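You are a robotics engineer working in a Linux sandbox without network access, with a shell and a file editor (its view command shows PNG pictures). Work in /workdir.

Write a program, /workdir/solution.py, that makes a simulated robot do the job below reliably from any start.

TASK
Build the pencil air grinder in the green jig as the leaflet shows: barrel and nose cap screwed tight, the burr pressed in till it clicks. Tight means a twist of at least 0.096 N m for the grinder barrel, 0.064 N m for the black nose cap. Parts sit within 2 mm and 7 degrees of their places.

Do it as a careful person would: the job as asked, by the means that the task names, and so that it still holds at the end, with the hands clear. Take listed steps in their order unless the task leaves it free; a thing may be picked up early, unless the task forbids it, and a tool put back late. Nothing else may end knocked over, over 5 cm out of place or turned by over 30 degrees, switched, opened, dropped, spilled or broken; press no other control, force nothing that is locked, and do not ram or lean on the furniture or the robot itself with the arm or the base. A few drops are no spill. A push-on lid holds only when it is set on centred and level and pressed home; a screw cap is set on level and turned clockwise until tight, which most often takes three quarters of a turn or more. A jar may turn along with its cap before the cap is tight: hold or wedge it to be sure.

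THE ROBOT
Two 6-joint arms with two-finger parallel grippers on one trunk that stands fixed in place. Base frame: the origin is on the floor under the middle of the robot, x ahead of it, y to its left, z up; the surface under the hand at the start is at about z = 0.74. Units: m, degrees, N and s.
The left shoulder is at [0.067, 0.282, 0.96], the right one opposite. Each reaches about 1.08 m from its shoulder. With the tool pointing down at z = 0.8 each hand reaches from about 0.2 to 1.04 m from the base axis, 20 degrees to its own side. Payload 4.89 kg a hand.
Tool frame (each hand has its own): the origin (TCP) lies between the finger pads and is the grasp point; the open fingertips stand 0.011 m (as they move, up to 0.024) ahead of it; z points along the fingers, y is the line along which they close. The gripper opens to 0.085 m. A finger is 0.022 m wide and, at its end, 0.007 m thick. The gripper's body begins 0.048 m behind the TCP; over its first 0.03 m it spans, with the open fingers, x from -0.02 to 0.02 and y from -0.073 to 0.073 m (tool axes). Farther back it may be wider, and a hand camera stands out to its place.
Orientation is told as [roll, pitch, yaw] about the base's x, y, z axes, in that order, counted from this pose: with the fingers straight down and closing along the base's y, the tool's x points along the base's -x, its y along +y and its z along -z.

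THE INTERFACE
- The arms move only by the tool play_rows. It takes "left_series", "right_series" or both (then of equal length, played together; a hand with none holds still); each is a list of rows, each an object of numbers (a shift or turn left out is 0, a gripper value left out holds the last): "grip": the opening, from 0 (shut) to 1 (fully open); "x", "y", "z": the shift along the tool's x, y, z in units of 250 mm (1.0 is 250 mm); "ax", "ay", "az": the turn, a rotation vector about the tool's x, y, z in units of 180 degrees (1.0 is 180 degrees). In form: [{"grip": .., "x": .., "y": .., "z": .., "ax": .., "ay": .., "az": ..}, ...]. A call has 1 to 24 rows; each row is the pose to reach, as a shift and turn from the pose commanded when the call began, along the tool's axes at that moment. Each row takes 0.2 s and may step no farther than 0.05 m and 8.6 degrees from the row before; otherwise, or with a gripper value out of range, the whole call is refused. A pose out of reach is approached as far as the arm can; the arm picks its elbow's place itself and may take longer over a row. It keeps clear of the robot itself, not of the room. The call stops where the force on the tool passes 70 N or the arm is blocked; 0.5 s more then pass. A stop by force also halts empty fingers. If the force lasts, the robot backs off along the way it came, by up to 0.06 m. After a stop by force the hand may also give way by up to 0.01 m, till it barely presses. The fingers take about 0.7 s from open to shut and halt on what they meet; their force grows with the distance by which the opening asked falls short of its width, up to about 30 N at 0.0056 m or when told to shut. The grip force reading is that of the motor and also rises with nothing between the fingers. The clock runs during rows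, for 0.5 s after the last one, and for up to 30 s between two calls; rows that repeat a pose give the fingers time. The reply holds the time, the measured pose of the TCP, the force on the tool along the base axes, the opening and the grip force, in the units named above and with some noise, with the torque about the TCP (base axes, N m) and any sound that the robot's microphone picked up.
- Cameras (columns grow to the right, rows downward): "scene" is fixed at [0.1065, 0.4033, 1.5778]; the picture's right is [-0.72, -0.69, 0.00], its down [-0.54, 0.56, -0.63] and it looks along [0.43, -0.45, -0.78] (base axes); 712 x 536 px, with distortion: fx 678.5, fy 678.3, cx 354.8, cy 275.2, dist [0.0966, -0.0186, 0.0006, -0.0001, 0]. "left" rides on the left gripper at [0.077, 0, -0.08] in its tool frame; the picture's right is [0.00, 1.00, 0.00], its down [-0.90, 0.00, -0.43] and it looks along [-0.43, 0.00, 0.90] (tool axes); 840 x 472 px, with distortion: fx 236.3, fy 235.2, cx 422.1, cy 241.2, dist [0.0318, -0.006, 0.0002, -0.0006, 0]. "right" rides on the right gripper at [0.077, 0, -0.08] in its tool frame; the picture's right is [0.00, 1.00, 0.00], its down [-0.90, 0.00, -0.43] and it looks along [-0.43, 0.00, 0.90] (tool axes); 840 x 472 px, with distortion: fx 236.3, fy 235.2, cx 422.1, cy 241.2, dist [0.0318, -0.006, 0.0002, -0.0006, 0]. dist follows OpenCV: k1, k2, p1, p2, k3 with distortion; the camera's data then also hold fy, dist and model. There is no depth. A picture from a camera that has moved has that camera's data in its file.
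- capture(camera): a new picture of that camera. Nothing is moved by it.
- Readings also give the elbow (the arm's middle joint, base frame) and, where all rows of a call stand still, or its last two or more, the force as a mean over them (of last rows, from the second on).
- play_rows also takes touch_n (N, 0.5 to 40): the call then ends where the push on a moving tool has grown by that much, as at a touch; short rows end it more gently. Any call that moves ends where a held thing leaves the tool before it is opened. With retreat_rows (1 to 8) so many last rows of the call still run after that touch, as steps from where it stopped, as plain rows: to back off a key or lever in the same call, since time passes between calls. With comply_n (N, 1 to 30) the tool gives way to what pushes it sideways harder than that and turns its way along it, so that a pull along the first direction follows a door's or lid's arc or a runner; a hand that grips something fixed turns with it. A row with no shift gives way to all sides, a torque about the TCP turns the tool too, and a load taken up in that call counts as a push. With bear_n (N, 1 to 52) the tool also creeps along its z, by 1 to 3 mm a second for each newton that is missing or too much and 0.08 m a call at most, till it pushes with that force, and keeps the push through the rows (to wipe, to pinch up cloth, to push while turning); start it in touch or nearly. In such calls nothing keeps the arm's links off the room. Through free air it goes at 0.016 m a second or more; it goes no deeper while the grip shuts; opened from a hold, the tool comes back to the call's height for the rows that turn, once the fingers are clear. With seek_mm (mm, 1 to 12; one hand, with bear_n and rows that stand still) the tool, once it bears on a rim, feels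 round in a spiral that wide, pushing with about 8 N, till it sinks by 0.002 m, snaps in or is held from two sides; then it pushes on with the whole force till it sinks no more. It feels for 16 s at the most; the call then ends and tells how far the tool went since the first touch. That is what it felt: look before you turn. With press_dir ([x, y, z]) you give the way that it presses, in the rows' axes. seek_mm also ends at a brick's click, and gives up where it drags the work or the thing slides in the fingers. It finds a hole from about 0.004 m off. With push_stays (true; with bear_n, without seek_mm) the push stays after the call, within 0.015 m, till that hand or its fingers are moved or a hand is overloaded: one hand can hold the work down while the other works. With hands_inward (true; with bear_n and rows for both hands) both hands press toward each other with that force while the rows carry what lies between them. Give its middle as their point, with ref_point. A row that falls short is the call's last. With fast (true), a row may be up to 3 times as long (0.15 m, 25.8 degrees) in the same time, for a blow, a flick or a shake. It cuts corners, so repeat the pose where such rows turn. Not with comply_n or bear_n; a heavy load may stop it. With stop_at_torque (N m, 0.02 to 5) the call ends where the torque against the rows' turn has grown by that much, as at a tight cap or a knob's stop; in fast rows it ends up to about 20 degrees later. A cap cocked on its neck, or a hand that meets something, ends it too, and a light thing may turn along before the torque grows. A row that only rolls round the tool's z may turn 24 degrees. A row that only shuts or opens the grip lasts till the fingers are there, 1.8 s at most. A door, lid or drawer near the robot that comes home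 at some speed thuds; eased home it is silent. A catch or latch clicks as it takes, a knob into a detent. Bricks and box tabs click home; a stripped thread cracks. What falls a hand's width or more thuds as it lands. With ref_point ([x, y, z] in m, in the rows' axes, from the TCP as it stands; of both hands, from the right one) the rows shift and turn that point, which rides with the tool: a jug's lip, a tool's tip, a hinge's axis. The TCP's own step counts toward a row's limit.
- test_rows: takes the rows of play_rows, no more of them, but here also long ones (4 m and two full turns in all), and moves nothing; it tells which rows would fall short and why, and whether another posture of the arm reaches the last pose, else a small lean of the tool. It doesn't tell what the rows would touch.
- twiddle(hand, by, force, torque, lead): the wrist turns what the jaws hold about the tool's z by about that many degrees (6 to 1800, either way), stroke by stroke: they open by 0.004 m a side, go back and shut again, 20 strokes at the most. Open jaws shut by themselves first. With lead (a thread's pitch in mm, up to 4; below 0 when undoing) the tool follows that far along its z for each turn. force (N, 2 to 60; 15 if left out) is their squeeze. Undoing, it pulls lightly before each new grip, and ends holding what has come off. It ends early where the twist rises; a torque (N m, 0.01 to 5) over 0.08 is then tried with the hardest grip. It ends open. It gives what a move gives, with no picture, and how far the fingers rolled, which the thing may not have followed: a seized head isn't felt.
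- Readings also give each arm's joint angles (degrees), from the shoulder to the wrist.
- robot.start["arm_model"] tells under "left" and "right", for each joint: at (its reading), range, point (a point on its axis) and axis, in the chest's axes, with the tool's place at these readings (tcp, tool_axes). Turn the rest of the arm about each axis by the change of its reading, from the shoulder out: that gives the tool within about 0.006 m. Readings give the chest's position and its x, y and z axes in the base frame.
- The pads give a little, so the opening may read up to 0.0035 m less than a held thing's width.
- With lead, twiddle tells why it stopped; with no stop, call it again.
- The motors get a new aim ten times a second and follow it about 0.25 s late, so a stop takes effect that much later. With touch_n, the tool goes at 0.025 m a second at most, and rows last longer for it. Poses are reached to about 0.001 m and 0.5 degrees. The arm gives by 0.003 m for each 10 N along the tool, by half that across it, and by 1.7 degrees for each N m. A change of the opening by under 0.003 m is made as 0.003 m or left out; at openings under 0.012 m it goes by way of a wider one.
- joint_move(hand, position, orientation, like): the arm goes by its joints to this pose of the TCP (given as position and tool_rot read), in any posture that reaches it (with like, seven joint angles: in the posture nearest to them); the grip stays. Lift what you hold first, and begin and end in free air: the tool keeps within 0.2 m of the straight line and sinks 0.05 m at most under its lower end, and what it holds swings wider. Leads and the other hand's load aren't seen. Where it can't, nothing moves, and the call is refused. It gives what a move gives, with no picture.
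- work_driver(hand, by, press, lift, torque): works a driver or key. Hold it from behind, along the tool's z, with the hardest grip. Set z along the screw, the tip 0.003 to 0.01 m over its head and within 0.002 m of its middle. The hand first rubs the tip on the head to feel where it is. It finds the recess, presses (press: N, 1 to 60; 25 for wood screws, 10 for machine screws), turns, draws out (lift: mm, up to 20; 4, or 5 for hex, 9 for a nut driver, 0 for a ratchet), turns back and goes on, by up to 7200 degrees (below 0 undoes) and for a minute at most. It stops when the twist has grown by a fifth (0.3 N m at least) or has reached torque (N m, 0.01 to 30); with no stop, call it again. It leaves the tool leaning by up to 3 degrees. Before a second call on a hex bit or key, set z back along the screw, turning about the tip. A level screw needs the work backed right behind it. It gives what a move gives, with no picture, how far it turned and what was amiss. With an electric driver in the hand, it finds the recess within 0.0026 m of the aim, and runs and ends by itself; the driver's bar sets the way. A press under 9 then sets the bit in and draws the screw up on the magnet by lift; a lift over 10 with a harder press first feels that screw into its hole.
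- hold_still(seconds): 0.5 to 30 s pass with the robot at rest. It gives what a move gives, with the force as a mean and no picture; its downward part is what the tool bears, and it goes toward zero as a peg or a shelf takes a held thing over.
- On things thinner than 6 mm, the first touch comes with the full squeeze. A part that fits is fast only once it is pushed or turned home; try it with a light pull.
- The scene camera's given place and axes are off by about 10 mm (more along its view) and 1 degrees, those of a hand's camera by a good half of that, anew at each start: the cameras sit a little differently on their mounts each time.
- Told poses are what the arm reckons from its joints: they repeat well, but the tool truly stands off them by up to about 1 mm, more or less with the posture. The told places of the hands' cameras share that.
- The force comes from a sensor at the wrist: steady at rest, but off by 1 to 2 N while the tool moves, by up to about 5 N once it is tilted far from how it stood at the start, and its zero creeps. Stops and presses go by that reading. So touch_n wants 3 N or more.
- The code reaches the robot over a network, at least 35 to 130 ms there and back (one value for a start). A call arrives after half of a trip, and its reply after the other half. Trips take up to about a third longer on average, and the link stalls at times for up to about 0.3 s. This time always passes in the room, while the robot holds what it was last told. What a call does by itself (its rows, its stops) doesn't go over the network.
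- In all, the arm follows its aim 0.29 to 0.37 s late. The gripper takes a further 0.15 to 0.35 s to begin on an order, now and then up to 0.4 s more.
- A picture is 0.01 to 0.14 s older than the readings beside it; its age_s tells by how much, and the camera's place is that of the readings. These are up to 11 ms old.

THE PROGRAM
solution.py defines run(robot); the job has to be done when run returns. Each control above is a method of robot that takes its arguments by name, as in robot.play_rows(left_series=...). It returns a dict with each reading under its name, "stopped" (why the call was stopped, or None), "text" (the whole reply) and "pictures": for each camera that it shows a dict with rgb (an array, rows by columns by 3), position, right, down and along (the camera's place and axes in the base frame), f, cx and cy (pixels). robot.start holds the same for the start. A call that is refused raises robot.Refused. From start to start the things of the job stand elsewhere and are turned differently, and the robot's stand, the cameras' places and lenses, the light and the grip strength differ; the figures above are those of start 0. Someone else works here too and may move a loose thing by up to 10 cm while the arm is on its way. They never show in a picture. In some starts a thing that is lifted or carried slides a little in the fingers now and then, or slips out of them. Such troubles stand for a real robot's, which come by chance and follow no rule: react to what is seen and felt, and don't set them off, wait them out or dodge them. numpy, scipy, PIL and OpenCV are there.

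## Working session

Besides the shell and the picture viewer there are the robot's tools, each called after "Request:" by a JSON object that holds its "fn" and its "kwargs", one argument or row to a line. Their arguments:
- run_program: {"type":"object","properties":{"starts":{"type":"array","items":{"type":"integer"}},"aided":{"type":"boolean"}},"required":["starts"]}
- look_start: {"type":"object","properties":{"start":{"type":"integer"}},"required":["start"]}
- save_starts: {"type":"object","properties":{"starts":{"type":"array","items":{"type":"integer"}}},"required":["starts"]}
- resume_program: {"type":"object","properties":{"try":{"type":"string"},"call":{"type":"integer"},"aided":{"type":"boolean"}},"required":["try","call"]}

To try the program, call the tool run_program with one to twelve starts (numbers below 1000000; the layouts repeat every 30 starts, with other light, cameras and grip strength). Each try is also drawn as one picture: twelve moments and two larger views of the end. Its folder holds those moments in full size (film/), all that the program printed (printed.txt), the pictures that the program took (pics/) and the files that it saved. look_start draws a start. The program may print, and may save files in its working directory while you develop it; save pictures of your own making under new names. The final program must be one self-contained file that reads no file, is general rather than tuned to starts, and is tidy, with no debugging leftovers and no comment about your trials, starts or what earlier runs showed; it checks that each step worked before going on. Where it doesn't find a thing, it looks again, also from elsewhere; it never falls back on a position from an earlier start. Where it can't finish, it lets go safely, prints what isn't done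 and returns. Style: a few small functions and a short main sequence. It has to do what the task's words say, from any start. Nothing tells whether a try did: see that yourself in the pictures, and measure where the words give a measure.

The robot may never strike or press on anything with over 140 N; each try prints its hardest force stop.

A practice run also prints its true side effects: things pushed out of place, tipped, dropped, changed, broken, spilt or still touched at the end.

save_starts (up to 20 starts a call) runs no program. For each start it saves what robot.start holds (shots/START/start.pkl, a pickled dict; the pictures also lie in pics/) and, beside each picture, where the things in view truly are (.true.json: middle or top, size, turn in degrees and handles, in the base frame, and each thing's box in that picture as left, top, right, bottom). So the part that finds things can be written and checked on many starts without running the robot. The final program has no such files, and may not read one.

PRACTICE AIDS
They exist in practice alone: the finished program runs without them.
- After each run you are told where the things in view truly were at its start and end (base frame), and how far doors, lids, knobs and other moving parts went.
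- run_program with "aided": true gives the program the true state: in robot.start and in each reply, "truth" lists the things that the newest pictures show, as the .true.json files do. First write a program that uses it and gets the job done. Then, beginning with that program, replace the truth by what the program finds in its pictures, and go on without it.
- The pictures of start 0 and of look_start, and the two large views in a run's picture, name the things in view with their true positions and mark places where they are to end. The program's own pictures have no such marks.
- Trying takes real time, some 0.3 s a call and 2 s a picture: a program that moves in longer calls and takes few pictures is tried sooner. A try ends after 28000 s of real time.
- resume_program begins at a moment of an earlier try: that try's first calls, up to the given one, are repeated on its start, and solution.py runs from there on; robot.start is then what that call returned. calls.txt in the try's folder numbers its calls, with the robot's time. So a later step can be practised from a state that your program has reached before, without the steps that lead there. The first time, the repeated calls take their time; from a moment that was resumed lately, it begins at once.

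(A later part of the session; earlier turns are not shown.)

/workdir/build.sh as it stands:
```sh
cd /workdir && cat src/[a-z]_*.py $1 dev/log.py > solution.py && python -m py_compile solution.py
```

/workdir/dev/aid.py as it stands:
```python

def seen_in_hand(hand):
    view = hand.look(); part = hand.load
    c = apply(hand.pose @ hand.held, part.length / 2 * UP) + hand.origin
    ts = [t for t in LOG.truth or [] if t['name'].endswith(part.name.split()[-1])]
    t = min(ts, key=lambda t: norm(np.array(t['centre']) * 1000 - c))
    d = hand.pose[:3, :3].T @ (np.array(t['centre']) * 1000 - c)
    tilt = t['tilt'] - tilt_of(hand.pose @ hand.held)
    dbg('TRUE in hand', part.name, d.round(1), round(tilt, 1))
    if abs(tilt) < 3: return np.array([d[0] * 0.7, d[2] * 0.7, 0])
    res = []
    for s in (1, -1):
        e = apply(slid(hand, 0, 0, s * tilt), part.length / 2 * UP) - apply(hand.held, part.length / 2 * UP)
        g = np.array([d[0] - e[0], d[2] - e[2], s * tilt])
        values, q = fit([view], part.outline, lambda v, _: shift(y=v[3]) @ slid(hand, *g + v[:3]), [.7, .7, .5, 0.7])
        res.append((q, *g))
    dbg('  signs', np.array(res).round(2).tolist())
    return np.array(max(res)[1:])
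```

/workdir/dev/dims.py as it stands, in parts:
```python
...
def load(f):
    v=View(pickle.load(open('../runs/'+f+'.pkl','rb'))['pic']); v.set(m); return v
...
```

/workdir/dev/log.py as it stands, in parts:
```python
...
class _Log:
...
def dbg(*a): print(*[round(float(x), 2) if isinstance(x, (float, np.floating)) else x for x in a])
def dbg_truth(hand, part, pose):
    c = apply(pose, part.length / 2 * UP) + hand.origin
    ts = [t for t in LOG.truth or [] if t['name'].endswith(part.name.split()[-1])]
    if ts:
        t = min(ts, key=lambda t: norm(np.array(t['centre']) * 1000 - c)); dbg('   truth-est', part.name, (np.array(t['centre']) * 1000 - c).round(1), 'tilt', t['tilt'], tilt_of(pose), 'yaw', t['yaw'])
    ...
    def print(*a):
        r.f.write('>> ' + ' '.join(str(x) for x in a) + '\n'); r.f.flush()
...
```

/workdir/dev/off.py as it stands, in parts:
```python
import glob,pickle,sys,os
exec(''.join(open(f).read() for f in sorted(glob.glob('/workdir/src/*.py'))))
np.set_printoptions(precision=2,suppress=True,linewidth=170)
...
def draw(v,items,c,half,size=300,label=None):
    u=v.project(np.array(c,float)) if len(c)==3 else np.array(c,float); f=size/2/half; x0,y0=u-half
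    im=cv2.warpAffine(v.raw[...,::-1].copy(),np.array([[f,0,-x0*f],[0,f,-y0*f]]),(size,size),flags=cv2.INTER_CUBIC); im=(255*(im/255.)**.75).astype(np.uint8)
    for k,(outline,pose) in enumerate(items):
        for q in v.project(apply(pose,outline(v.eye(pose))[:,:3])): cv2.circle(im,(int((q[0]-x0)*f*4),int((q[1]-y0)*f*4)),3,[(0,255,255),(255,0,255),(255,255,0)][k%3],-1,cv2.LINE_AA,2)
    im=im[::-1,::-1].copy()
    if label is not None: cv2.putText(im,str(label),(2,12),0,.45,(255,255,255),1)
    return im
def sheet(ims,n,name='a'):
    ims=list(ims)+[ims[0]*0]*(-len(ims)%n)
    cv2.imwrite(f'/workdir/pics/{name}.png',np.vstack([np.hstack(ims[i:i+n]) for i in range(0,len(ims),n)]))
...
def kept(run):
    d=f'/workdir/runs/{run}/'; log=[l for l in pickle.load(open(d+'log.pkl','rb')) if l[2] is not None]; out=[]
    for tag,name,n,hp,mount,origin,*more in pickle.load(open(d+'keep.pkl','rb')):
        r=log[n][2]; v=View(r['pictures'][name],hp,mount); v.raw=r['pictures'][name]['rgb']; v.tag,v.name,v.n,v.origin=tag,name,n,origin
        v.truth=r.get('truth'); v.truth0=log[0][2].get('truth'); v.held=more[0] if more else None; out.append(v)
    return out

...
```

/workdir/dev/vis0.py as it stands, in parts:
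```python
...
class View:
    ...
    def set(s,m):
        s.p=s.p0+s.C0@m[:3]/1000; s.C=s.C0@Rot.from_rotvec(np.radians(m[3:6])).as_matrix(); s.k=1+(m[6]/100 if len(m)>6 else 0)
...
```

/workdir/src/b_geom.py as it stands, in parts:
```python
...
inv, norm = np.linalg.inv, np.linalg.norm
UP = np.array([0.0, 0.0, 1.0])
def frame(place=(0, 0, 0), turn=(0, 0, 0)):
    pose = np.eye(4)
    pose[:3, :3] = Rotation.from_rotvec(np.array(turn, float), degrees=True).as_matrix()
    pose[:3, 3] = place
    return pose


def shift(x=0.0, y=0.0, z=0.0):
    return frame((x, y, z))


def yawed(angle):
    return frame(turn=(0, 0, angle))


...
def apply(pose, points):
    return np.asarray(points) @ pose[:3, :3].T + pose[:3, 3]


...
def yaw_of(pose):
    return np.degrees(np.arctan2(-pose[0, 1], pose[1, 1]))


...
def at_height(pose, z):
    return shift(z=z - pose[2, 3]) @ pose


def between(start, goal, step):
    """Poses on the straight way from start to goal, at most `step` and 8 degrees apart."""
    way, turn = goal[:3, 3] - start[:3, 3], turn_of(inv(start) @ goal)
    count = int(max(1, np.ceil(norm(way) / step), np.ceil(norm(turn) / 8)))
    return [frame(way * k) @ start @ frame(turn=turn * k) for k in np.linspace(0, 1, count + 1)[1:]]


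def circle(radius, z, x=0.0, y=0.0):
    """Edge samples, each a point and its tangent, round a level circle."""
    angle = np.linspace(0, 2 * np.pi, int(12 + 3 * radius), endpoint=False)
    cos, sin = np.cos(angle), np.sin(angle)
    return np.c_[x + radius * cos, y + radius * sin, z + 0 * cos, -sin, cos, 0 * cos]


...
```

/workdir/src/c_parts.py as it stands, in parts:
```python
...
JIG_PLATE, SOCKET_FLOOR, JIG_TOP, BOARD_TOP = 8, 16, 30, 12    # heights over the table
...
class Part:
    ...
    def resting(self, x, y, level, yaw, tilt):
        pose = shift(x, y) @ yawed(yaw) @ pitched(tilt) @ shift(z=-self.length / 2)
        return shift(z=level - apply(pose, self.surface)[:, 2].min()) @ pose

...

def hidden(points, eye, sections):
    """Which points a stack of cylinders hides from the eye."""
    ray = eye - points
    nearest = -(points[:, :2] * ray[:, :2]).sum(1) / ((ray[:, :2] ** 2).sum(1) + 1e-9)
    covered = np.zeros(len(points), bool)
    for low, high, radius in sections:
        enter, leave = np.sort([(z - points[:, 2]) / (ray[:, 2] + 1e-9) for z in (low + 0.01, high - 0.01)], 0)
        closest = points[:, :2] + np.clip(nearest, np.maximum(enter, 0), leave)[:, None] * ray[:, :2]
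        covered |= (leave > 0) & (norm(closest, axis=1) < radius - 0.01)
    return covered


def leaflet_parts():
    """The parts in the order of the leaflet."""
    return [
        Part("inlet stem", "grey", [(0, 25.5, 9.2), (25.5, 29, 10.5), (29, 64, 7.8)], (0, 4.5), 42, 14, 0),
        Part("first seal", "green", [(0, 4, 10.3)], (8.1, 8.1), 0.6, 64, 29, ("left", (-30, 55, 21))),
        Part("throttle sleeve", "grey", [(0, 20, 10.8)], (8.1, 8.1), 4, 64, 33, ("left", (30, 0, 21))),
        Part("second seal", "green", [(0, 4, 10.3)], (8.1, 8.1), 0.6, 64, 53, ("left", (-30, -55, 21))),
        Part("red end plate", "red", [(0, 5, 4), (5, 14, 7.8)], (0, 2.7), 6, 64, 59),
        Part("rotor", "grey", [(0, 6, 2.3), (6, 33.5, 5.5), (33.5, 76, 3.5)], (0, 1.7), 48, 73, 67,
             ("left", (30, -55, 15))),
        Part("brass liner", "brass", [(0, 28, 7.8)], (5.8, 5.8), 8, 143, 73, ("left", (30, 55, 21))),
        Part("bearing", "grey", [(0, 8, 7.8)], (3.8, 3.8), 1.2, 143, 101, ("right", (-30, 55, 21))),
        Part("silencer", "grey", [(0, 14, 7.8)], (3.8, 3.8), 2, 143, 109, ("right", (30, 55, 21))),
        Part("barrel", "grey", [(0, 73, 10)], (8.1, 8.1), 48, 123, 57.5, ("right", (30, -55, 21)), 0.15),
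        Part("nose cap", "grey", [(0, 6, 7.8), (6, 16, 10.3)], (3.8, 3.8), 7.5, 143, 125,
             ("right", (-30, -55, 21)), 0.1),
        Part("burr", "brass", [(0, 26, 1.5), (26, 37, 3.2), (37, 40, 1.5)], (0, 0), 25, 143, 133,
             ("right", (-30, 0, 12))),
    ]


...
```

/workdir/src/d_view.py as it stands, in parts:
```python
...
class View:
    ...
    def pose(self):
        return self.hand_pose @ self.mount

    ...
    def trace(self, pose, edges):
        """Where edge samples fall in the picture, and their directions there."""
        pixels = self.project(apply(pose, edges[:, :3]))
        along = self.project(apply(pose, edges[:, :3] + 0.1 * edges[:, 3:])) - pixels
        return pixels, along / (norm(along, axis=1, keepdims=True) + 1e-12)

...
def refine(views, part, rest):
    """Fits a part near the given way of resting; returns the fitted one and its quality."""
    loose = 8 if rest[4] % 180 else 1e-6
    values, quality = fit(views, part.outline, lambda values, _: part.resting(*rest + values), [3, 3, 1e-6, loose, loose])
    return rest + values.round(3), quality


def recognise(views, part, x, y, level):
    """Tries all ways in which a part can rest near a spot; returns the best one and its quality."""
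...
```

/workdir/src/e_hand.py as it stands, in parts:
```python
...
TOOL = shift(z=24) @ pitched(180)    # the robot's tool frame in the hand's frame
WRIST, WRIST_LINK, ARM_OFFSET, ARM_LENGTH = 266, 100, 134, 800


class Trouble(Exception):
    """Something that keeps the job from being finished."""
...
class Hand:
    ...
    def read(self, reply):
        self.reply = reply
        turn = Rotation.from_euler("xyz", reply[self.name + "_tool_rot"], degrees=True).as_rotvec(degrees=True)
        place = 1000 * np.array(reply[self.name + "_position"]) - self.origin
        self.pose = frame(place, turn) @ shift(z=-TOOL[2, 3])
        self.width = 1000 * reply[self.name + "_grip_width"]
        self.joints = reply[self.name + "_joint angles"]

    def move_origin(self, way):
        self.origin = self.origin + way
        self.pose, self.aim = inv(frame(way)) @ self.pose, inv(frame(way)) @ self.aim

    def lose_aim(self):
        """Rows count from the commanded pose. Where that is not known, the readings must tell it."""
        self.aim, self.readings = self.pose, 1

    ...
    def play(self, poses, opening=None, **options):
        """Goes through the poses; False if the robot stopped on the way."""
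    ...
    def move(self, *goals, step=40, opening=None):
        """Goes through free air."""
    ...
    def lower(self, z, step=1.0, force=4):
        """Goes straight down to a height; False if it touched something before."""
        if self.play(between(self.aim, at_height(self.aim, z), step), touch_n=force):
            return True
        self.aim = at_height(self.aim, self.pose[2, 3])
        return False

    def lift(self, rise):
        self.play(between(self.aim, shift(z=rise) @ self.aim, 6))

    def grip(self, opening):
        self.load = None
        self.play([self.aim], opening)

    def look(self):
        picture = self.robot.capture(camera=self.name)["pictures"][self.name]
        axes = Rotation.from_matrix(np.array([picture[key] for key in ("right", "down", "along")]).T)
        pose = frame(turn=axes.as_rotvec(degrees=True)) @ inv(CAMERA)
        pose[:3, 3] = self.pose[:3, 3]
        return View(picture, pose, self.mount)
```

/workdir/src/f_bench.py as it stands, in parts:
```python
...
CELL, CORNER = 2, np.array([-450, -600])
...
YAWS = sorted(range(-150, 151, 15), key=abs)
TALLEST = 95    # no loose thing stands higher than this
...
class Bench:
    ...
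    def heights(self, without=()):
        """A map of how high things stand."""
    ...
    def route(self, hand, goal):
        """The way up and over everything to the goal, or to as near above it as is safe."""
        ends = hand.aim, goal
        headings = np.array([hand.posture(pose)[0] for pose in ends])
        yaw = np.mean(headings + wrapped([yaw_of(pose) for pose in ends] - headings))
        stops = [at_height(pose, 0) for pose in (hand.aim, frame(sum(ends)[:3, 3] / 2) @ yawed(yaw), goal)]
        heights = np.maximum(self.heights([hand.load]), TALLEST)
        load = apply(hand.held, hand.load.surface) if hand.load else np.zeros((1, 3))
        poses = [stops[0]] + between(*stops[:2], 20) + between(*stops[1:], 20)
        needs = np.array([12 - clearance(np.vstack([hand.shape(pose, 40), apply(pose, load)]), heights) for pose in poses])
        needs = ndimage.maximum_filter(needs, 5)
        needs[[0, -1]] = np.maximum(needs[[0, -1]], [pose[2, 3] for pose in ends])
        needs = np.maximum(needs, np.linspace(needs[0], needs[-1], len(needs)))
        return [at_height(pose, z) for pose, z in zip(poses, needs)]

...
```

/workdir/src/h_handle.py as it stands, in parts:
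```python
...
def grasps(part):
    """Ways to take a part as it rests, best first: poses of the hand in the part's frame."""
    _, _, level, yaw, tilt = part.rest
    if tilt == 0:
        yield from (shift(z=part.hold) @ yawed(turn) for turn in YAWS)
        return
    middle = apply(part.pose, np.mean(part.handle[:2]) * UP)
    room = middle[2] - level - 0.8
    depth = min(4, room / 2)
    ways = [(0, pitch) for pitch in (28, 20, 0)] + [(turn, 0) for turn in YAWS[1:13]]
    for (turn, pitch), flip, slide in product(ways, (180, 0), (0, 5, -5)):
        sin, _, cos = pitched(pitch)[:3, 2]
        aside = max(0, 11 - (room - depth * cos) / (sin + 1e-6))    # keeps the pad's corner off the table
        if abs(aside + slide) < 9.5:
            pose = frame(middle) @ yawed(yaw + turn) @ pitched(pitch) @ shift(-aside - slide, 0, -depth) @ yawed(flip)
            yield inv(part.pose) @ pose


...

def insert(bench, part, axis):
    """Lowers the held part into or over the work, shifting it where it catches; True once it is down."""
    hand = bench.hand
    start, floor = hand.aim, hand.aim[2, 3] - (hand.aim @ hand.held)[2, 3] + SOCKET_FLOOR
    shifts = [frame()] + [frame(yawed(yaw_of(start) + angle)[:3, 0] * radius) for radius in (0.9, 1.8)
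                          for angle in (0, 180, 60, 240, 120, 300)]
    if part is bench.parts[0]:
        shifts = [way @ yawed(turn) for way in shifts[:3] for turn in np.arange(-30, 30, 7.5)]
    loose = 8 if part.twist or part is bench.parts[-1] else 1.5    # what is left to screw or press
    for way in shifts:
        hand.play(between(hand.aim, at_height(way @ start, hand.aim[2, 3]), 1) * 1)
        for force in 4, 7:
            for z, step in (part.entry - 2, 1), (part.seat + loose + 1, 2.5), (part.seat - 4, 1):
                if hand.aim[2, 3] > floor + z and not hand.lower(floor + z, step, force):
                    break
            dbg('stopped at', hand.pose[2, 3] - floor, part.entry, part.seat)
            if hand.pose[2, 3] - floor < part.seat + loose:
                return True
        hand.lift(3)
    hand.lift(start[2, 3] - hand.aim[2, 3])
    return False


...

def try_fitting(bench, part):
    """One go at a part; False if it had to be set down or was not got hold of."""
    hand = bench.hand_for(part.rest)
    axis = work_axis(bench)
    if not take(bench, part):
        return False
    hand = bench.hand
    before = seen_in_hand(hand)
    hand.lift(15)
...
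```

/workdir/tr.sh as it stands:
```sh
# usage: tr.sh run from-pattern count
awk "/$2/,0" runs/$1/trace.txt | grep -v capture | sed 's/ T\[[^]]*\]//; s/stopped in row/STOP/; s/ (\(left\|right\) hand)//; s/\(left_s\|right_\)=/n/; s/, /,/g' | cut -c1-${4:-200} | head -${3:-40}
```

```bash
cd /workdir && cat >> dev/off.py <<'E'

P={p.name:p for p in leaflet_parts()}
def true_pose(v,part,near=None):
    ts=[t for t in v.truth or [] if t['name'].endswith(part.name.split()[-1])]
    if not ts: return None
    c0=(v.hand_pose[:3,3] if near is None else near)+v.origin
    t=min(ts,key=lambda t:norm((np.array(t['centre'])*1000-c0)[:2]))
    return frame(np.array(t['centre'])*1000-v.origin)@shift(z=-part.length/2),t
def part_at(run):
    "call number -> name of the part at work"
    out={};cur=None
    for l in open(f'/workdir/runs/{run}/trace.txt'):
        if l.startswith('>> ====='): cur=l[9:].strip()
        elif l.startswith('#'): out[int(l[1:].split()[0])]=cur
    return out
E
cat > dev/t7.py <<'E'
exec(open('/workdir/dev/off.py').read())
ims=[]
for run in ['011_start0','011_start1','011_start2','011_start5']:
    at=part_at(run); seen=set()
    for v in kept(run):
        k=(at[v.n],v.tag.split()[0])
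        if at[v.n] in('rotor','burr') and k[1] in('look_down<confirm','take<try_fitting') and k not in seen:
            seen.add(k); p=P[at[v.n]]; pose,t=true_pose(v,p)
            rest,q=refine([v],p,np.r_[pose[:3,3],0,0]); pose=p.resting(*rest)
            c=apply(pose,(0,0,p.length/2)); half=30 if 'confirm' in v.tag else 55
            ims.append(draw(v,[],c,half,230,f'{run[4:]} {v.n}'));ims.append(draw(v,[(p.outline,pose)],c,half,230,round(q,2)))
sheet(ims[:24],6)
E
python dev/t7.py
```

```text
(no output)
```

View /workdir/pics/a.png

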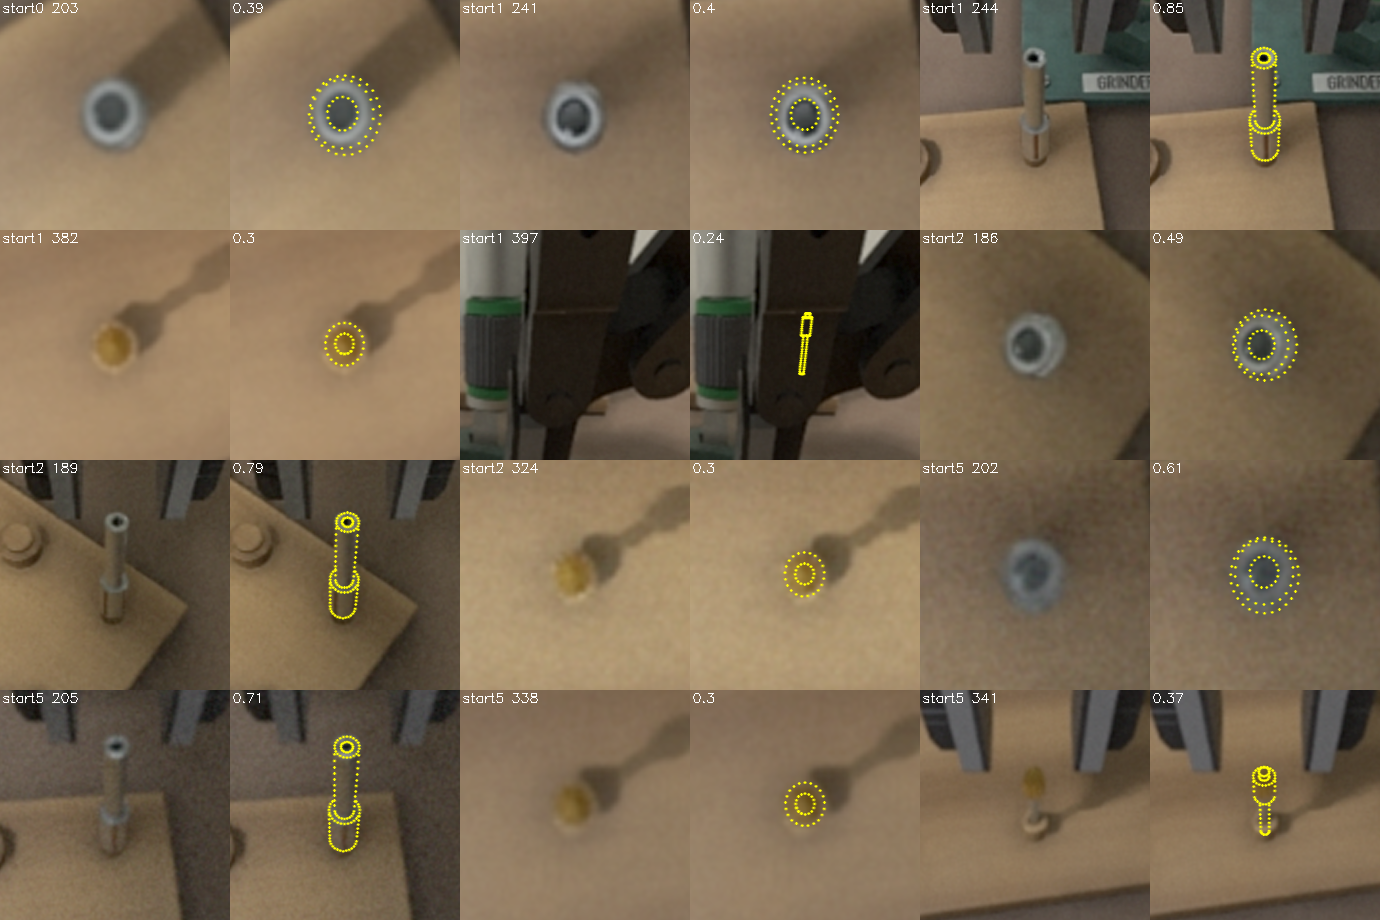

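```bash
cd /workdir && cat > dev/t7.py <<'E'
exec(open('/workdir/dev/off.py').read())
ims=[]
for run in ['011_start3','011_start5']:
    at=part_at(run); seen=set()
    for v in kept(run):
        if v.held is not None:
            p=P[at[v.n]]; k=(p.name,v.hand_pose[2,3]>100)
            if k in seen or (run[-1]=='5' and p.name not in('burr',)): continue
            seen.add(k)
            if p.name in ('second seal',): continue
            ims.append(draw(v,[],apply(v.hand_pose,(0,0,0)),62 if p.length>50 else 40,230,f'{run[4:]} {v.n}'))
sheet(ims[:24],6)
E
python dev/t7.py; cat dev/dims.py
```

```text
from vis0 import *
m=np.array([3.9,-1.26,-2.9,.36,.76,.29])
def load(f):
    v=View(pickle.load(open('../runs/'+f+'.pkl','rb'))['pic']); v.set(m); return v
ims=[]
for t,c,z0 in [('006_start0/cap',[0.417,-0.132],.761),('006_start0/burr',[0.435,-0.079],.752),('006_start0/bearing',[0.451,-0.027],.761),('006_start0/stem',[0.544,0.066],.74),('006_start0/red',[0.653,0.056],.74),('006_start0/seal',[0.561,0.194],.755),('006_start0/liner',[0.503,0.288],.761)]:
    v=load(t); c=np.r_[c,z0]; d=c-v.p; d[2]=0; d/=np.linalg.norm(d); s=np.array([d[1],-d[0],0])
    X,Z=np.meshgrid(np.arange(-13,13,.1),np.arange(80,-12,-.1))
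    u=v.proj(c+X[...,None]/1000*s+Z[...,None]/1000*np.array([0,0,1])).astype(np.float32)
    im=cv2.remap(v.pic['rgb'][...,::-1].copy(),u[...,0],u[...,1],cv2.INTER_CUBIC); im=(255*(im/255.)**.7).astype(np.uint8)
    for z in range(-10,80,2):
        for x in range(-12,13,2): cv2.circle(im,(130+x*10,800-z*10),2 if z%10==0 and x%10==0 else 1,(255,255,0),-1)
        if z%10==0: cv2.putText(im,str(z),(0,800-z*10),0,.5,(255,255,255),1)
    ims.append(im)
cv2.imwrite('../pics/a.png',np.hstack(ims))
ims=[]
for t,c in [('006_start0/cap',[0.417,-0.132,.777]),('006_start0/bearing',[0.451,-0.027,.769]),('004_start0/jig',[0.544,0.066,.804]),('006_start0/red',[0.653,0.056,.754]),('006_start0/seal',[0.51,0.163,.765]),('006_start0/liner',[0.503,0.288,.789]),('006_start0/liner',[0.532,0.241,.781]),('004_start0/rb',[0.475,-0.15,.834]),('004_start0/jig',[0.508,-0.046,.775]),('004_start0/lb',[0.561,0.194,.831]),('005_start0/jr6',[0.5983,0.0247,.770]),('006_start0/red',[0.5983,0.0247,.770])]:
    v=load(t); X,Y=np.meshgrid(np.arange(-15,15,.1),np.arange(15,-15,-.1))
    u=v.proj(np.array(c)+np.stack([Y,-X,0*X],-1)/1000).astype(np.float32)
    im=cv2.remap(v.pic['rgb'][...,::-1].copy(),u[...,0],u[...,1],cv2.INTER_CUBIC); im=(255*(im/255.)**.7).astype(np.uint8)
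    for z in range(-14,15,2):
        for x in range(-14,15,2): cv2.circle(im,(150+x*10,150-z*10),2 if z%10==0 and x%10==0 else 1,(255,255,0),-1)
    ims.append(im)
cv2.imwrite('../pics/b.png',np.vstack([np.hstack(ims[:6]),np.hstack(ims[6:])]))
```

View /workdir/pics/a.png

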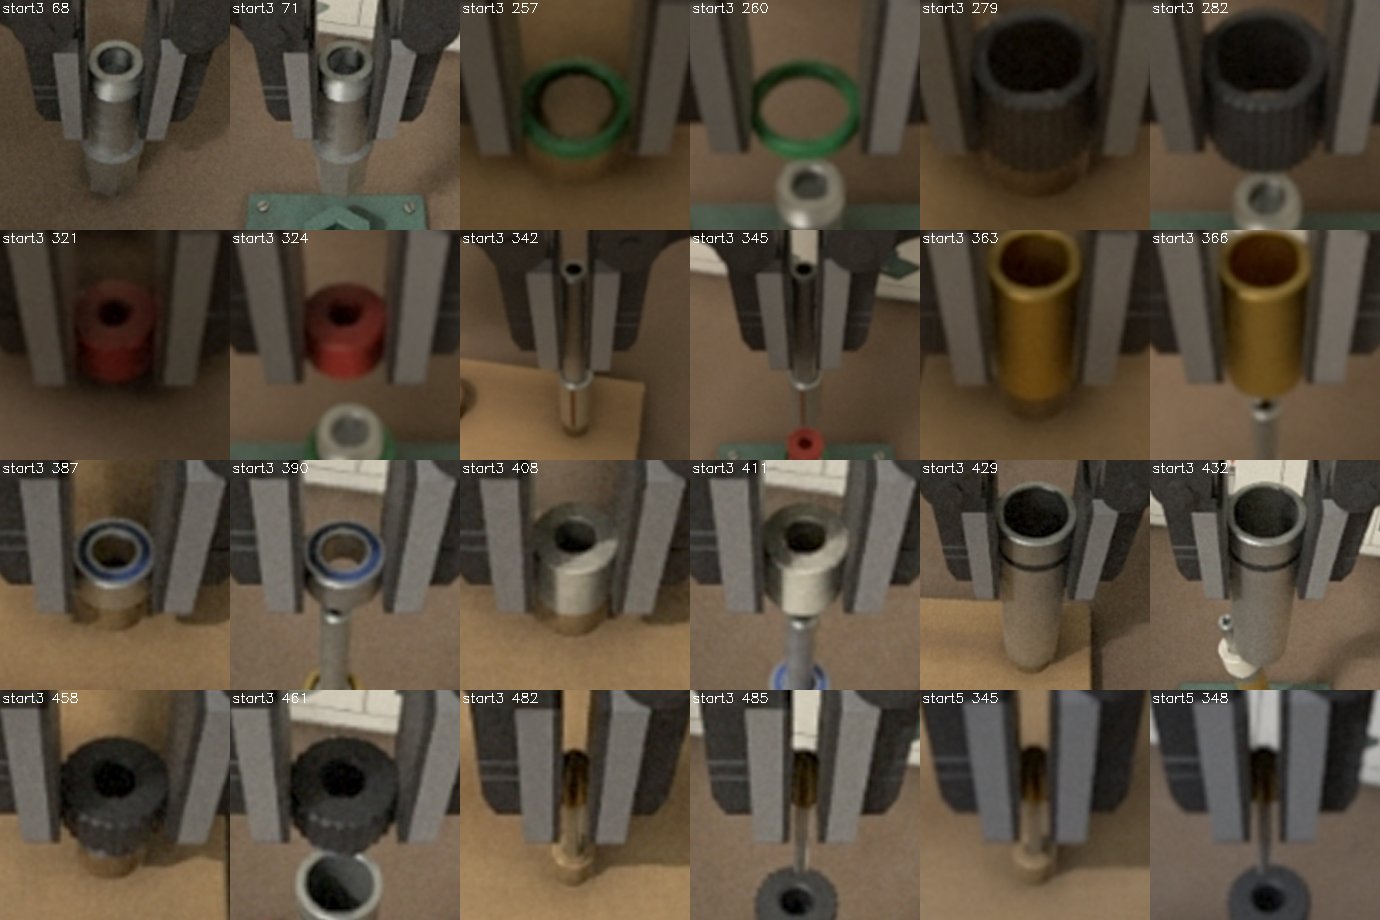

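```bash
cd /workdir && python - <<'E'
import re
p='src/c_parts.py'; s=open(p).read()
s=s.replace('''def hidden(points''','''class Burr(Part):
    def outline(self, eye):
        """Its head is a smooth egg, of which only the silhouette shows."""
        low, high, radius = self.sections[-1]
        middle, size = (low + high) / 2 * UP, np.array([radius, radius, (high - low) / 2])
        seen_from = (eye - middle) / size
        depth = 1 / norm(seen_from)
        facing = Rotation.align_vectors([seen_from], [UP])[0]
        ring = circle(6, 0) / 6 * np.sqrt(1 - depth ** 2)
        egg = np.c_[middle + facing.apply(ring[:, :3] + depth * UP) * size, facing.apply(ring[:, 3:]) * size]
        shank = super().outline(eye)
        return np.vstack([egg, shank[(shank[:, 2] < low) & (shank[:, 2] > 10 * bool(self.post))]])


def hidden(points''',1)
s=s.replace('''Part("burr", "brass", [(0, 26, 1.5), (26, 37, 3.2), (37, 40, 1.5)]''','''Burr("burr", "brass", [(0, 26, 1.5), (26, 40, 3.2)]''')
open(p,'w').write(s)
E
cat > dev/t7.py <<'E'
exec(open('/workdir/dev/off.py').read())
import warnings; warnings.simplefilter('ignore')
from multiprocessing import Pool
D={}
for run in [f'011_start{i}' for i in range(6)]+['010_start0','010_start1','010_start14','010_start27']:
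    at=part_at(run)
    for v in kept(run):
        if at[v.n] and v.tag.split()[0] in('look_down<confirm','take<try_fitting'):
            p=P[at[v.n]]; r=true_pose(v,p,v.pose[:3,3] if 'confirm' in v.tag else None)
            if not r: continue
            pose,t=r
            if t['tilt']>2 or norm((pose[:3,3]-v.pose[:3,3])[:2])>90: continue
            rest,q=refine([v],p,np.r_[pose[:2,3],p.post[1][2] if p.post else 0,0,0])
            D.setdefault(p.name,[]).append((v,rest))
def score(name,mk,x):
    p=P[name]; p=type(p)(name,'',*mk(*x),0,0,0,p.post)
    q=np.array([(refine([v],p,r)[1],'confirm' in v.tag) for v,r in D[name][:16]])
    return q[q[:,1]==1,0].mean(),q[q[:,1]==0,0].mean()
J={'inlet stem':(lambda a,b,c,d,e,f,g,h:([(0,a,b),(a,c,d),(c,e,f),(e,64,g)],(0,h)),[25.5,9.2,29,10.5,58,7.8,7,4.5]),
 'rotor':(lambda a,b,c,d,e:([(0,a,2.3),(a,b,c),(b,76,d)],(0,e)),[6,33.5,5.5,3.5,1.7]),
 'burr':(lambda a,b,c:([(0,a,b),(a,40,c)],(0,0)),[26,1.5,3.2]),
 'nose cap':(lambda a,b,c,d:([(0,a,b),(a,16,c)],(d,d)),[6,7.8,10.3,3.8]),
 'first seal':(lambda a,b:([(0,4,a)],(b,b)),[10.3,8.1]),}
def job(name):
    mk,x=J[name]; x=np.array(x,float); best=score(name,mk,x); s0=best
    for st in (.6,.3,.3):
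        for i in range(len(x)):
            for sg in (1,-1):
                while True:
                    y=x.copy(); y[i]+=sg*st; s=score(name,mk,y)
                    if sum(s)>sum(best)+.004: x,best=y,s
                    else: break
    return name,np.array(s0),np.array(best),x
with Pool(5) as pl:
    for r in pl.map(job,J): print(*r)
E
nproc; time OMP_NUM_THREADS=1 python dev/t7.py
```

```text
2
inlet stem [0.59 0.66] [0.7 0.8] [28.5  8.9 29.6 10.5 57.1  7.5  7.3  4.5]
rotor [0.46 0.76] [0.76 0.57] [ 5.4 33.8  4.9  3.2  2. ]
burr [0.71 0.88] [1.   0.78] [25.1  1.5  2.9]
nose cap [0.82 0.74] [0.95 0.86] [ 6.9  7.5 10.   3.8]
first seal [0.91 0.75] [1.  0.8] [10.6  8.1]
real	0m29.648s
user	0m33.607s
sys	0m2.664s
```

```bash
cd /workdir && python - <<'E'
p='src/c_parts.py'; s=open(p).read()
s=s.replace("[(0, 25.5, 9.2), (25.5, 29, 10.5), (29, 64, 7.8)]","[(0, 26, 9), (26, 29.4, 10.5), (29.4, 58, 7.6), (58, 64, 7.2)]")
s=s.replace("[(0, 4, 10.3)]","[(0, 4, 10.5)]")
s=s.replace("[(0, 6, 2.3), (6, 33.5, 5.5), (33.5, 76, 3.5)], (0, 1.7)","[(0, 6, 2.3), (6, 33.7, 5.2), (33.7, 76, 3.4)], (0, 1.9)")
s=s.replace("[(0, 6, 7.8), (6, 16, 10.3)]","[(0, 6, 7.5), (6, 16, 10.1)]")
s=s.replace("[(0, 26, 1.5), (26, 40, 3.2)]","[(0, 25.5, 1.5), (25.5, 40, 3)]")
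s=s.replace("48, 123, 57.5","48, 143, 57.5")
open(p,'w').write(s)
E
cat > dev/e7.py <<'E'

def run(robot):
    hand = Hand(robot, 'right'); hand.move_origin(np.array([597.3, -24.7, 740]) - hand.origin)
    held = shift(1.2, 0, -42)
    rng = np.random.default_rng(0)
    for mode, off in [(m, o) for o in [(0, 0), (0.8, 0), (-0.8, 0), (0, 0.8), (0, -0.8), (1.6, 0), (-1.6, 0)] for m in (3, 8)]:
        y0 = -40 + rng.uniform(-20, 20)
        pose = lambda yaw, z: shift(*off, 16 + z) @ yawed(yaw) @ inv(held)
        hand.move(pose(y0, 17), step=10)
        hand.lower(16 + 42 + 8, 1, 3)
        z0 = hand.pose[2, 3] - 58
        ok = hand.play([pose(y0 + 3 * k, z0) for k in range(24)], bear_n=mode, stop_at_torque=0.08)
        z1 = hand.pose[2, 3] - 58
        print('RES', mode, off, round(y0), round(z0, 1), round(z1, 1), 'yaw', round(yaw_of(hand.pose), 1), (hand.pose @ held)[:2, 3], hand.reply['stopped'])
        hand.lose_aim()
        hand.lift(18 - z1)
        hand.look(); dbg_truth(hand, leaflet_parts()[0], hand.pose @ held)
E
sh build.sh dev/e7.py
```

```text
(no output)
```

Request:
{"fn": "resume_program", "kwargs": {
  "try": "011_start3",
  "call": 72,
  "aided": true
}}

```text
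start 3: the program ran to its end; ended at 296 s after 70 calls; force stops 0; side effects: pg stem is still touched; picture: runs/012_start3/film.png
truly, at the start (base frame, m): inlet stem middle [0.68, 0.089, 0.772], turned 101.0 degrees; green seal middle [0.575, 0.265, 0.763], turned -99.0 degrees; ribbed throttle sleeve middle [0.626, 0.202, 0.771], turned -99.0 degrees; green seal middle [0.558, 0.157, 0.763], turned -99.0 degrees; red end plate middle [0.495, 0.143, 0.747], turned 135.0 degrees; vaned rotor middle [0.617, 0.147, 0.793], turned -99.0 degrees; brass liner middle [0.635, 0.256, 0.775], turned -99.0 degrees; blue-sealed bearing middle [0.524, -0.134, 0.765], turned -93.0 degrees; white silencer middle [0.584, -0.137, 0.768], turned -93.0 degrees; grinder barrel middle [0.579, -0.247, 0.797], turned -93.0 degrees; black nose cap middle [0.519, -0.244, 0.769], turned -93.0 degrees; golden burr middle [0.521, -0.189, 0.772], turned -93.0 degrees; right parts board middle [0.551, -0.19, 0.752], turned -93.0 degrees; left parts board middle [0.596, 0.206, 0.752], turned -99.0 degrees; leaflet middle [0.871, -0.017, 0.873], turned -100.0 degrees
truly, at the end (base frame, m): inlet stem middle [0.598, -0.025, 0.808], turned -145.0 degrees; green seal middle [0.575, 0.265, 0.763], turned -99.0 degrees; ribbed throttle sleeve middle [0.626, 0.202, 0.771], turned -99.0 degrees; green seal middle [0.558, 0.157, 0.763], turned -99.0 degrees; red end plate middle [0.495, 0.143, 0.747], turned 135.0 degrees; vaned rotor middle [0.617, 0.147, 0.793], turned -99.0 degrees; brass liner middle [0.635, 0.256, 0.775], turned -99.0 degrees; blue-sealed bearing middle [0.524, -0.134, 0.765], turned -93.0 degrees; white silencer middle [0.584, -0.137, 0.768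], turned -93.0 degrees; grinder barrel middle [0.579, -0.247, 0.797], turned -93.0 degrees; black nose cap middle [0.519, -0.244, 0.769], turned -93.0 degrees; golden burr middle [0.521, -0.189, 0.772], turned -93.0 degrees; right parts board middle [0.551, -0.19, 0.752], turned -93.0 degrees; left parts board middle [0.596, 0.206, 0.752], turned -99.0 degrees; leaflet middle [0.871, -0.017, 0.873], turned -100.0 degrees
real 212 cpu 1
```

```bash
cd /workdir && grep '>>' runs/012_start3/trace.txt | cut -c1-160 | paste - - | sed 's/truth-est inlet stem//'; sh tr.sh 012_start3 '#1 ' 14 250
```

```text
>> RES 3 (0, 0) -35 12.7 9.3 yaw 34.1 [-0.21 -0.06] None	>>     [ 0.9 -0.   0.9] tilt 0 0.1 yaw 96.0
>> RES 8 (0, 0) -49 12.7 1.8 yaw 19.4 [0.85 0.28] None	>>     [ 0.3 -0.2  1.4] tilt 1 0.1 yaw 35.0
>> RES 3 (0.8, 0) -58 10.5 7.8 yaw 10.5 [0.24 0.15] None	>>     [ 0.1 -0.4  2.8] tilt 1 0.1 yaw -24.0
>> RES 8 (0.8, 0) -59 10.5 3.2 yaw 9.6 [1.89 0.15] None	>>     [-0.4 -0.5  4.2] tilt 1 0.1 yaw -85.0
>> RES 3 (-0.8, 0) -27 9.9 9.7 yaw 41.6 [-0.42  0.67] None	>>     [-0.  -1.5  4.4] tilt 0 0.4 yaw -53.0
>> RES 8 (-0.8, 0) -23 10.0 9.8 yaw 0.2 [-0.6  0.7] stopped in row 11 (right hand): the torque grew by the amount asked; the commanded pose is now the measured 	>>     [-0.5 -0.2  4. ] tilt 1 0.22 yaw -94.0
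>> RES 3 (0, 0.8) -36 9.8 8.8 yaw 33.1 [1.26 0.95] None	>>     [-0.3 -0.9  4.3] tilt 1 0.36 yaw -62.0
>> RES 8 (0, 0.8) -31 9.9 5.7 yaw 13.0 [-0.42  0.1 ] stopped in row 17 (right hand): the torque grew by the amount asked; the commanded pose is now the measured	>>     [ 0.2 -0.2  4. ] tilt 3 0.1 yaw -86.0
>> RES 3 (0, -0.8) -38 8.8 6.3 yaw 30.6 [ 0.27 -0.07] None	>>     [-0.5 -0.7  4. ] tilt 2 0.1 yaw -84.0
>> RES 8 (0, -0.8) -23 9.8 0.6 yaw 46.1 [-0.02  0.23] None	>>     [ 1.5 -0.4  4.9] tilt 1 0.32 yaw -85.0
>> RES 3 (1.6, 0) -27 9.2 7.9 yaw 41.8 [ 0.54 -0.67] None	>>     [ 0.5 -0.3  4.7] tilt 1 0.58 yaw -89.0
>> RES 8 (1.6, 0) -60 9.3 9.2 yaw 8.9 [ 2.46 -0.76] None	>>     [0.4 0.3 4.8] tilt 2 0.36 yaw -122.0
>> RES 3 (-1.6, 0) -26 8.0 7.7 yaw 43.5 [-0.94  0.37] None	>>     [ 1.  -0.9  4.4] tilt 2 0.22 yaw -88.0
>> RES 8 (-1.6, 0) -59 9.4 0.6 yaw 10.0 [-1.5  -0.31] None	>>     [2.8 0.2 5. ] tilt 1 0.22 yaw -145.0
#1  n6 t138.2 r [596.2,-23.8,839.3] [0.2,-0.2,-34.5] F[-1.0,0.3,-0.2] w15.2 g28.4 
#2  n10 touch_=3 t140.3 r [596.4,-24.3,834.7] [0.2,-0.2,-34.4] F[-0.3,0.2,1.3] w15.2 g27.7 STOP 8: touch
#3  n24 bear_n=3 stop_a=0.08 t145.7 r [596.0,-25.5,831.3] [0.0,-0.1,34.1] F[-0.3,0.3,3.3] w15.6 g27.9 
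>> RES 3 (0,0) -35 12.7 9.3 yaw 34.1 [-0.21 -0.06] None
#4  n2 t146.7 r [596.1,-25.7,839.1] [0.0,-0.1,34.3] F[0.1,0.6,-0.8] w15.6 g27.8 
>>    truth-est inlet stem [ 0.9 -0.   0.9] tilt 0 0.1 yaw 96.0
#6  n12 t149.9 r [597.1,-23.8,838.3] [0.0,0.2,-49.0] F[-0.9,0.1,-0.3] w15.6 g27.9 
#7  n9 touch_=3 t151.6 r [596.8,-23.8,834.7] [0.0,0.2,-48.9] F[-1.4,0.6,1.2] w15.6 g27.6 STOP 6: touch
#8  n24 bear_n=8 stop_a=0.08 t157.0 r [596.8,-24.9,823.8] [0.0,-0.2,19.4] F[-0.8,1.3,6.2] w15.6 g27.9 
>> RES 8 (0,0) -49 12.7 1.8 yaw 19.4 [0.85 0.28] None
#9  n3 t158.2 r [596.5,-25.1,836.6] [-0.1,0.0,19.6] F[-0.2,0.5,-0.9] w15.6 g27.6 
>>    truth-est inlet stem [ 0.3 -0.2  1.4] tilt 1 0.1 yaw 35.0
#11  n11 t161.1 r [596.5,-24.2,835.6] [-0.3,-0.1,-57.7] F[-0.5,0.4,-0.2] w15.6 g27.9 
#12  n8 touch_=3 t163.0 r [597.0,-24.0,832.5] [-0.2,-0.1,-57.6] F[-0.7,0.2,0.9] w15.6 g28.2 STOP 7: touch
```

```bash
cd /workdir && python - <<'E'
import pickle
log=[l for l in pickle.load(open('runs/011_start5/log.pkl','rb')) if l[2] is not None]
for i in range(352,359):
    n,kw,r=log[i]
    s=kw['right_series']
    print(i,{k:v for k,v in kw.items() if 'series' not in k},len(s),{k:round(v*250,1) for k,v in s[-1].items() if k in 'xyz'},r['right_position'],r['right_ft_force'],r['time'],r['stopped'])
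    print('   ',[l for l in r['text'].split('\n') if not l.startswith(('left_','right_','chest','time'))])
E
sh tr.sh 011_start3 '===== burr' 60 | tail -18
```

```text
352 {'touch_n': 4} 12 {'x': 0.0, 'y': -0.0, 'z': 12.0} [0.6969, 0.0255, 0.9345] [-0.3, 0.7, -0.2] 793.9 None
    ["right joints allow a turn about the tool's z of: [150.0, -200.0]"]
353 {'bear_n': 15} 10 {'x': 0.0, 'y': 0.0, 'z': 0.0} [0.6981, 0.0257, 0.9204] [-1.4, 0.0, 15.4] 796.6 None
    ["right joints allow a turn about the tool's z of: [150.0, -200.0]"]
354 {'bear_n': 28} 10 {'x': 0.0, 'y': -0.0, 'z': 0.0} [0.6989, 0.026, 0.9206] [-2.5, -0.4, 28.6] 799.4 None
    ["right joints allow a turn about the tool's z of: [150.0, -200.0]"]
355 {'bear_n': 40} 10 {'x': 0.0, 'y': 0.0, 'z': 0.0} [0.6992, 0.0263, 0.9205] [-3.1, -1.0, 39.9] 802.2 None
    ["right joints allow a turn about the tool's z of: [150.0, -200.0]"]
356 {} 1 {'x': -0.0, 'y': -0.0, 'z': -0.0} [0.6997, 0.0267, 0.9213] [-0.5, 0.0, -0.2] 804.5 None
    ["right joints allow a turn about the tool's z of: [150.0, -200.0]"]
357 {} 5 {'x': -0.3, 'y': 0.2, 'z': -30.0} [0.6977, 0.0252, 0.9287] [-0.3, 0.6, -0.6] 806.3 None
    ["right joints allow a turn about the tool's z of: [150.0, -200.0]"]
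358 {} 7 {'x': -75.0, 'y': 0.4, 'z': 77.9} [0.7726, 0.0262, 0.8508] [-0.7, 0.7, 0.1] 808.5 None
    ["right joints allow a turn about the tool's z of: [150.0, -190.0]"]
#486  n2 t892.3 r [597.7,-25.4,951.8] [0.1,0.1,-0.1] F[0.4,0.2,0.2] w6.4 g26.8 
#487  n1 t893.1 r [597.7,-25.4,951.9] [0.1,0.1,-0.1] F[0.2,-0.1,0.5] w6.4 g26.6 
#488  n7 touch_=4 t895.2 r [597.5,-25.5,945.3] [0.1,0.1,-0.1] F[-0.3,-0.3,0.4] w6.4 g26.3 
#489  n12 touch_=4 t898.2 r [597.9,-25.2,933.5] [0.1,0.1,-0.1] F[-0.5,-0.1,0.6] w6.4 g26.4 
>> stopped at 128.7 143 133
#490  n10 bear_n=15 t900.8 r [598.0,-25.1,920.3] [0.1,-0.1,0.0] F[-0.9,-0.5,15.1] w6.4 g26.0 
>> press 115.5
#491  n10 bear_n=28 t903.5 r [598.7,-24.5,920.1] [0.0,-0.3,0.0] F[-1.6,-1.3,26.8] w6.4 g26.6 
>> press 115.3
#492  n10 bear_n=40 t906.1 r [598.6,-24.4,920.0] [0.1,-0.4,0.0] F[-1.9,-1.9,40.2] w6.4 g26.1 
>> press 115.2
#493  n1 t909.3 r [599.4,-24.2,920.4] [0.1,-0.4,0.0] F[-0.7,-0.1,-0.1] w16.0 g0.1 
#494  n5 t910.9 r [598.0,-25.2,931.9] [-0.2,-0.1,0.0] F[-0.4,-0.1,-1.0] w16.0 g0.1 
#495  n7 t913.0 r [671.0,-30.1,851.5] [-0.1,0.6,0.0] F[-0.4,-0.1,0.9] w16.0 g0.0 
>> axis [-0.06 -0.04] 0.62
>>    truth-est burr [  3.3  -3.2 -74.8] tilt 8 0.0 yaw 147.0
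>>    truth-est burr [  3.3  -3.2 -74.8] tilt 8 0.0 yaw 147.0
#497  n24 t918.5 r [450.3,-400.7,1054.8] [0.2,0.3,0.0] F[-0.4,0.5,-0.2] w40.0 g0.0 
```

```bash
cd /workdir && python - <<'E'
def sub(p,a,b):
    s=open(p).read(); assert a in s,(p,a); open(p,'w').write(s.replace(a,b,1))
def subdef(p,start,end,b):
    s=open(p).read(); i=s.index(start); j=s.index(end,i+1); open(p,'w').write(s[:i]+b+s[j:])
subdef('src/e_hand.py','    def lift(','    def grip(','''    def lift(self, rise):
        goal = self.pose[2, 3] + rise
        for _ in range(3):
            self.play(between(self.aim, at_height(self.aim, goal), 6))
            if abs(self.pose[2, 3] - goal) < 1.2:
                break
            self.aim, self.readings = at_height(self.aim, self.pose[2, 3]), 1

    def bear(self, poses, force):
        """Goes through the poses while pressing down."""
        self.play(poses, bear_n=force, press_dir=(-self.aim @ TOOL)[2, :3].tolist())
        self.aim, self.readings = at_height(self.aim, self.pose[2, 3] - ARM_GIVE * force), 1

''')
sub('src/e_hand.py','266, 100, 134, 800\n','266, 100, 134, 800\nARM_GIVE = 0.35    # mm for each newton\n')
sub('src/f_bench.py','heights = np.maximum(self.heights([hand.load]), TALLEST)','heights = np.maximum(ndimage.maximum_filter(self.heights([hand.load]), 30 // CELL), TALLEST)')
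sub('src/h_handle.py','yield from (shift(z=part.hold) @ yawed(turn) for turn in YAWS)','yield from (shift(z=part.hold) @ yawed(turn) @ shift(aside) for aside in (0, 4, -4, 7, -7) for turn in YAWS)')
subdef('src/h_handle.py','def insert(','def try_fitting(','''def foot_height(hand):
    """How high the held part's foot is over the socket's floor."""
    return (hand.pose @ hand.held)[2, 3] - SOCKET_FLOOR


def sink(hand, slack):
    """Lowers the held part until it touches; True if it is then within `slack` of its seat."""
    part, floor = hand.load, hand.pose[2, 3] - foot_height(hand)
    for z, step in (part.entry - 2, 1), (part.seat + slack + 1, 2.5), (part.seat - 4, 1):
        if hand.aim[2, 3] > floor + z and not hand.lower(floor + z, step):
            break
    dbg('stopped at', foot_height(hand), part.entry, part.seat)
    return foot_height(hand) < part.seat + slack


def coax(hand, turns):
    """Turns the held part about its axis under a light push, until it sinks."""
    caught_at = foot_height(hand)
    for turn in turns:
        axis = frame((hand.aim @ hand.held)[:3, 3])
        hand.bear([axis @ yawed(angle) @ inv(axis) @ hand.aim for angle in np.linspace(0, turn, 7)], 5)
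        dbg('coaxed', foot_height(hand))
        if foot_height(hand) < caught_at - 2.5:
            return


def insert(bench):
    """Lowers the held part into or over the work, shifting it where it catches; True once it is down."""
    hand, part, start = bench.hand, bench.hand.load, bench.hand.aim
    hexagonal = part is bench.parts[0]
    slack = 8 if part.twist or hexagonal or part is bench.parts[-1] else 1.5    # left to screw, drop or press
    for radius, angle in [(0, 0), *product((0.9, 1.8), (0, 180, 60, 240, 120, 300))]:
        if radius:
            hand.lift(3)
            pose = frame(radius * yawed(yaw_of(start) + angle)[:3, 0]) @ start
            hand.play(between(hand.aim, at_height(pose, hand.aim[2, 3]), 1))
        if sink(hand, slack):
            return True
        coax(hand, [14] * 5 if hexagonal else [8])
        if sink(hand, slack):
            return True
    hand.lift(start[2, 3] - hand.pose[2, 3])
    return False


def screw_tight(hand, part):
    hand.bear([hand.aim] * 5, 5)
    hand.load = None
    for _ in range(4):
        hand.read(hand.robot.twiddle(hand=hand.name, by=1500, force=20, torque=part.twist, lead=1.2))
        hand.lose_aim()
        dbg('twiddle', foot_height(hand))
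        if "rose to the torque" in hand.reply["text"]:
            return
    raise Trouble(f"the {part.name} does not get tight")


def press_home(hand, part):
    for force in 10, 18, 28, 38:
        hand.bear([hand.aim] * 10, force)
        dbg('press', foot_height(hand))
        if "click" in hand.reply["text"]:
            return


''')
sub('src/h_handle.py','insert(bench, part, axis)','insert(bench)')
E
cat > dev/ed.py <<'E'
def sub(p,a,b):
    p='/workdir/src/'+p+'.py'; s=open(p).read(); assert a in s,(p,a); open(p,'w').write(s.replace(a,b,1))
def subdef(p,start,end,b):
    p='/workdir/src/'+p+'.py'; s=open(p).read(); i=s.index(start); j=s.index(end,i+1) if end else len(s); open(p,'w').write(s[:i]+b+s[j:])
E
cat > sm.sh <<'E'
for d in runs/$1_start*; do echo "--- $d $(grep -c '^#' $d/trace.txt)"; grep '>>\|Trouble\|Error' $d/trace.txt | awk '/===== /,0' | grep -E '=====|stopped at|SLIDE|DROP|confirm |pre |axis|coaxed|press |twiddle |Trouble:|Error|put down|recognise' | sed 's/>> //; s/stopped at/@/; s/coaxed/~/; s/press/P/; s/twiddle/T/; s/recognise.*/R/; s/put down.*/PUT/; s/axis \[.*\]/a/; s/confirm \[.*\]/c/; s/pre \[.*\]/p/' | awk '/=====/{printf " | %s:", substr($2,1,6); next} /^[acp] /{if ($2<'${2:-0.5}') printf " %s%s", $1, $2; next} {gsub(/ +/,""); printf " %s", $0}'; echo; done
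E
sh build.sh dev/aid.py
```

```text
(no output)
```

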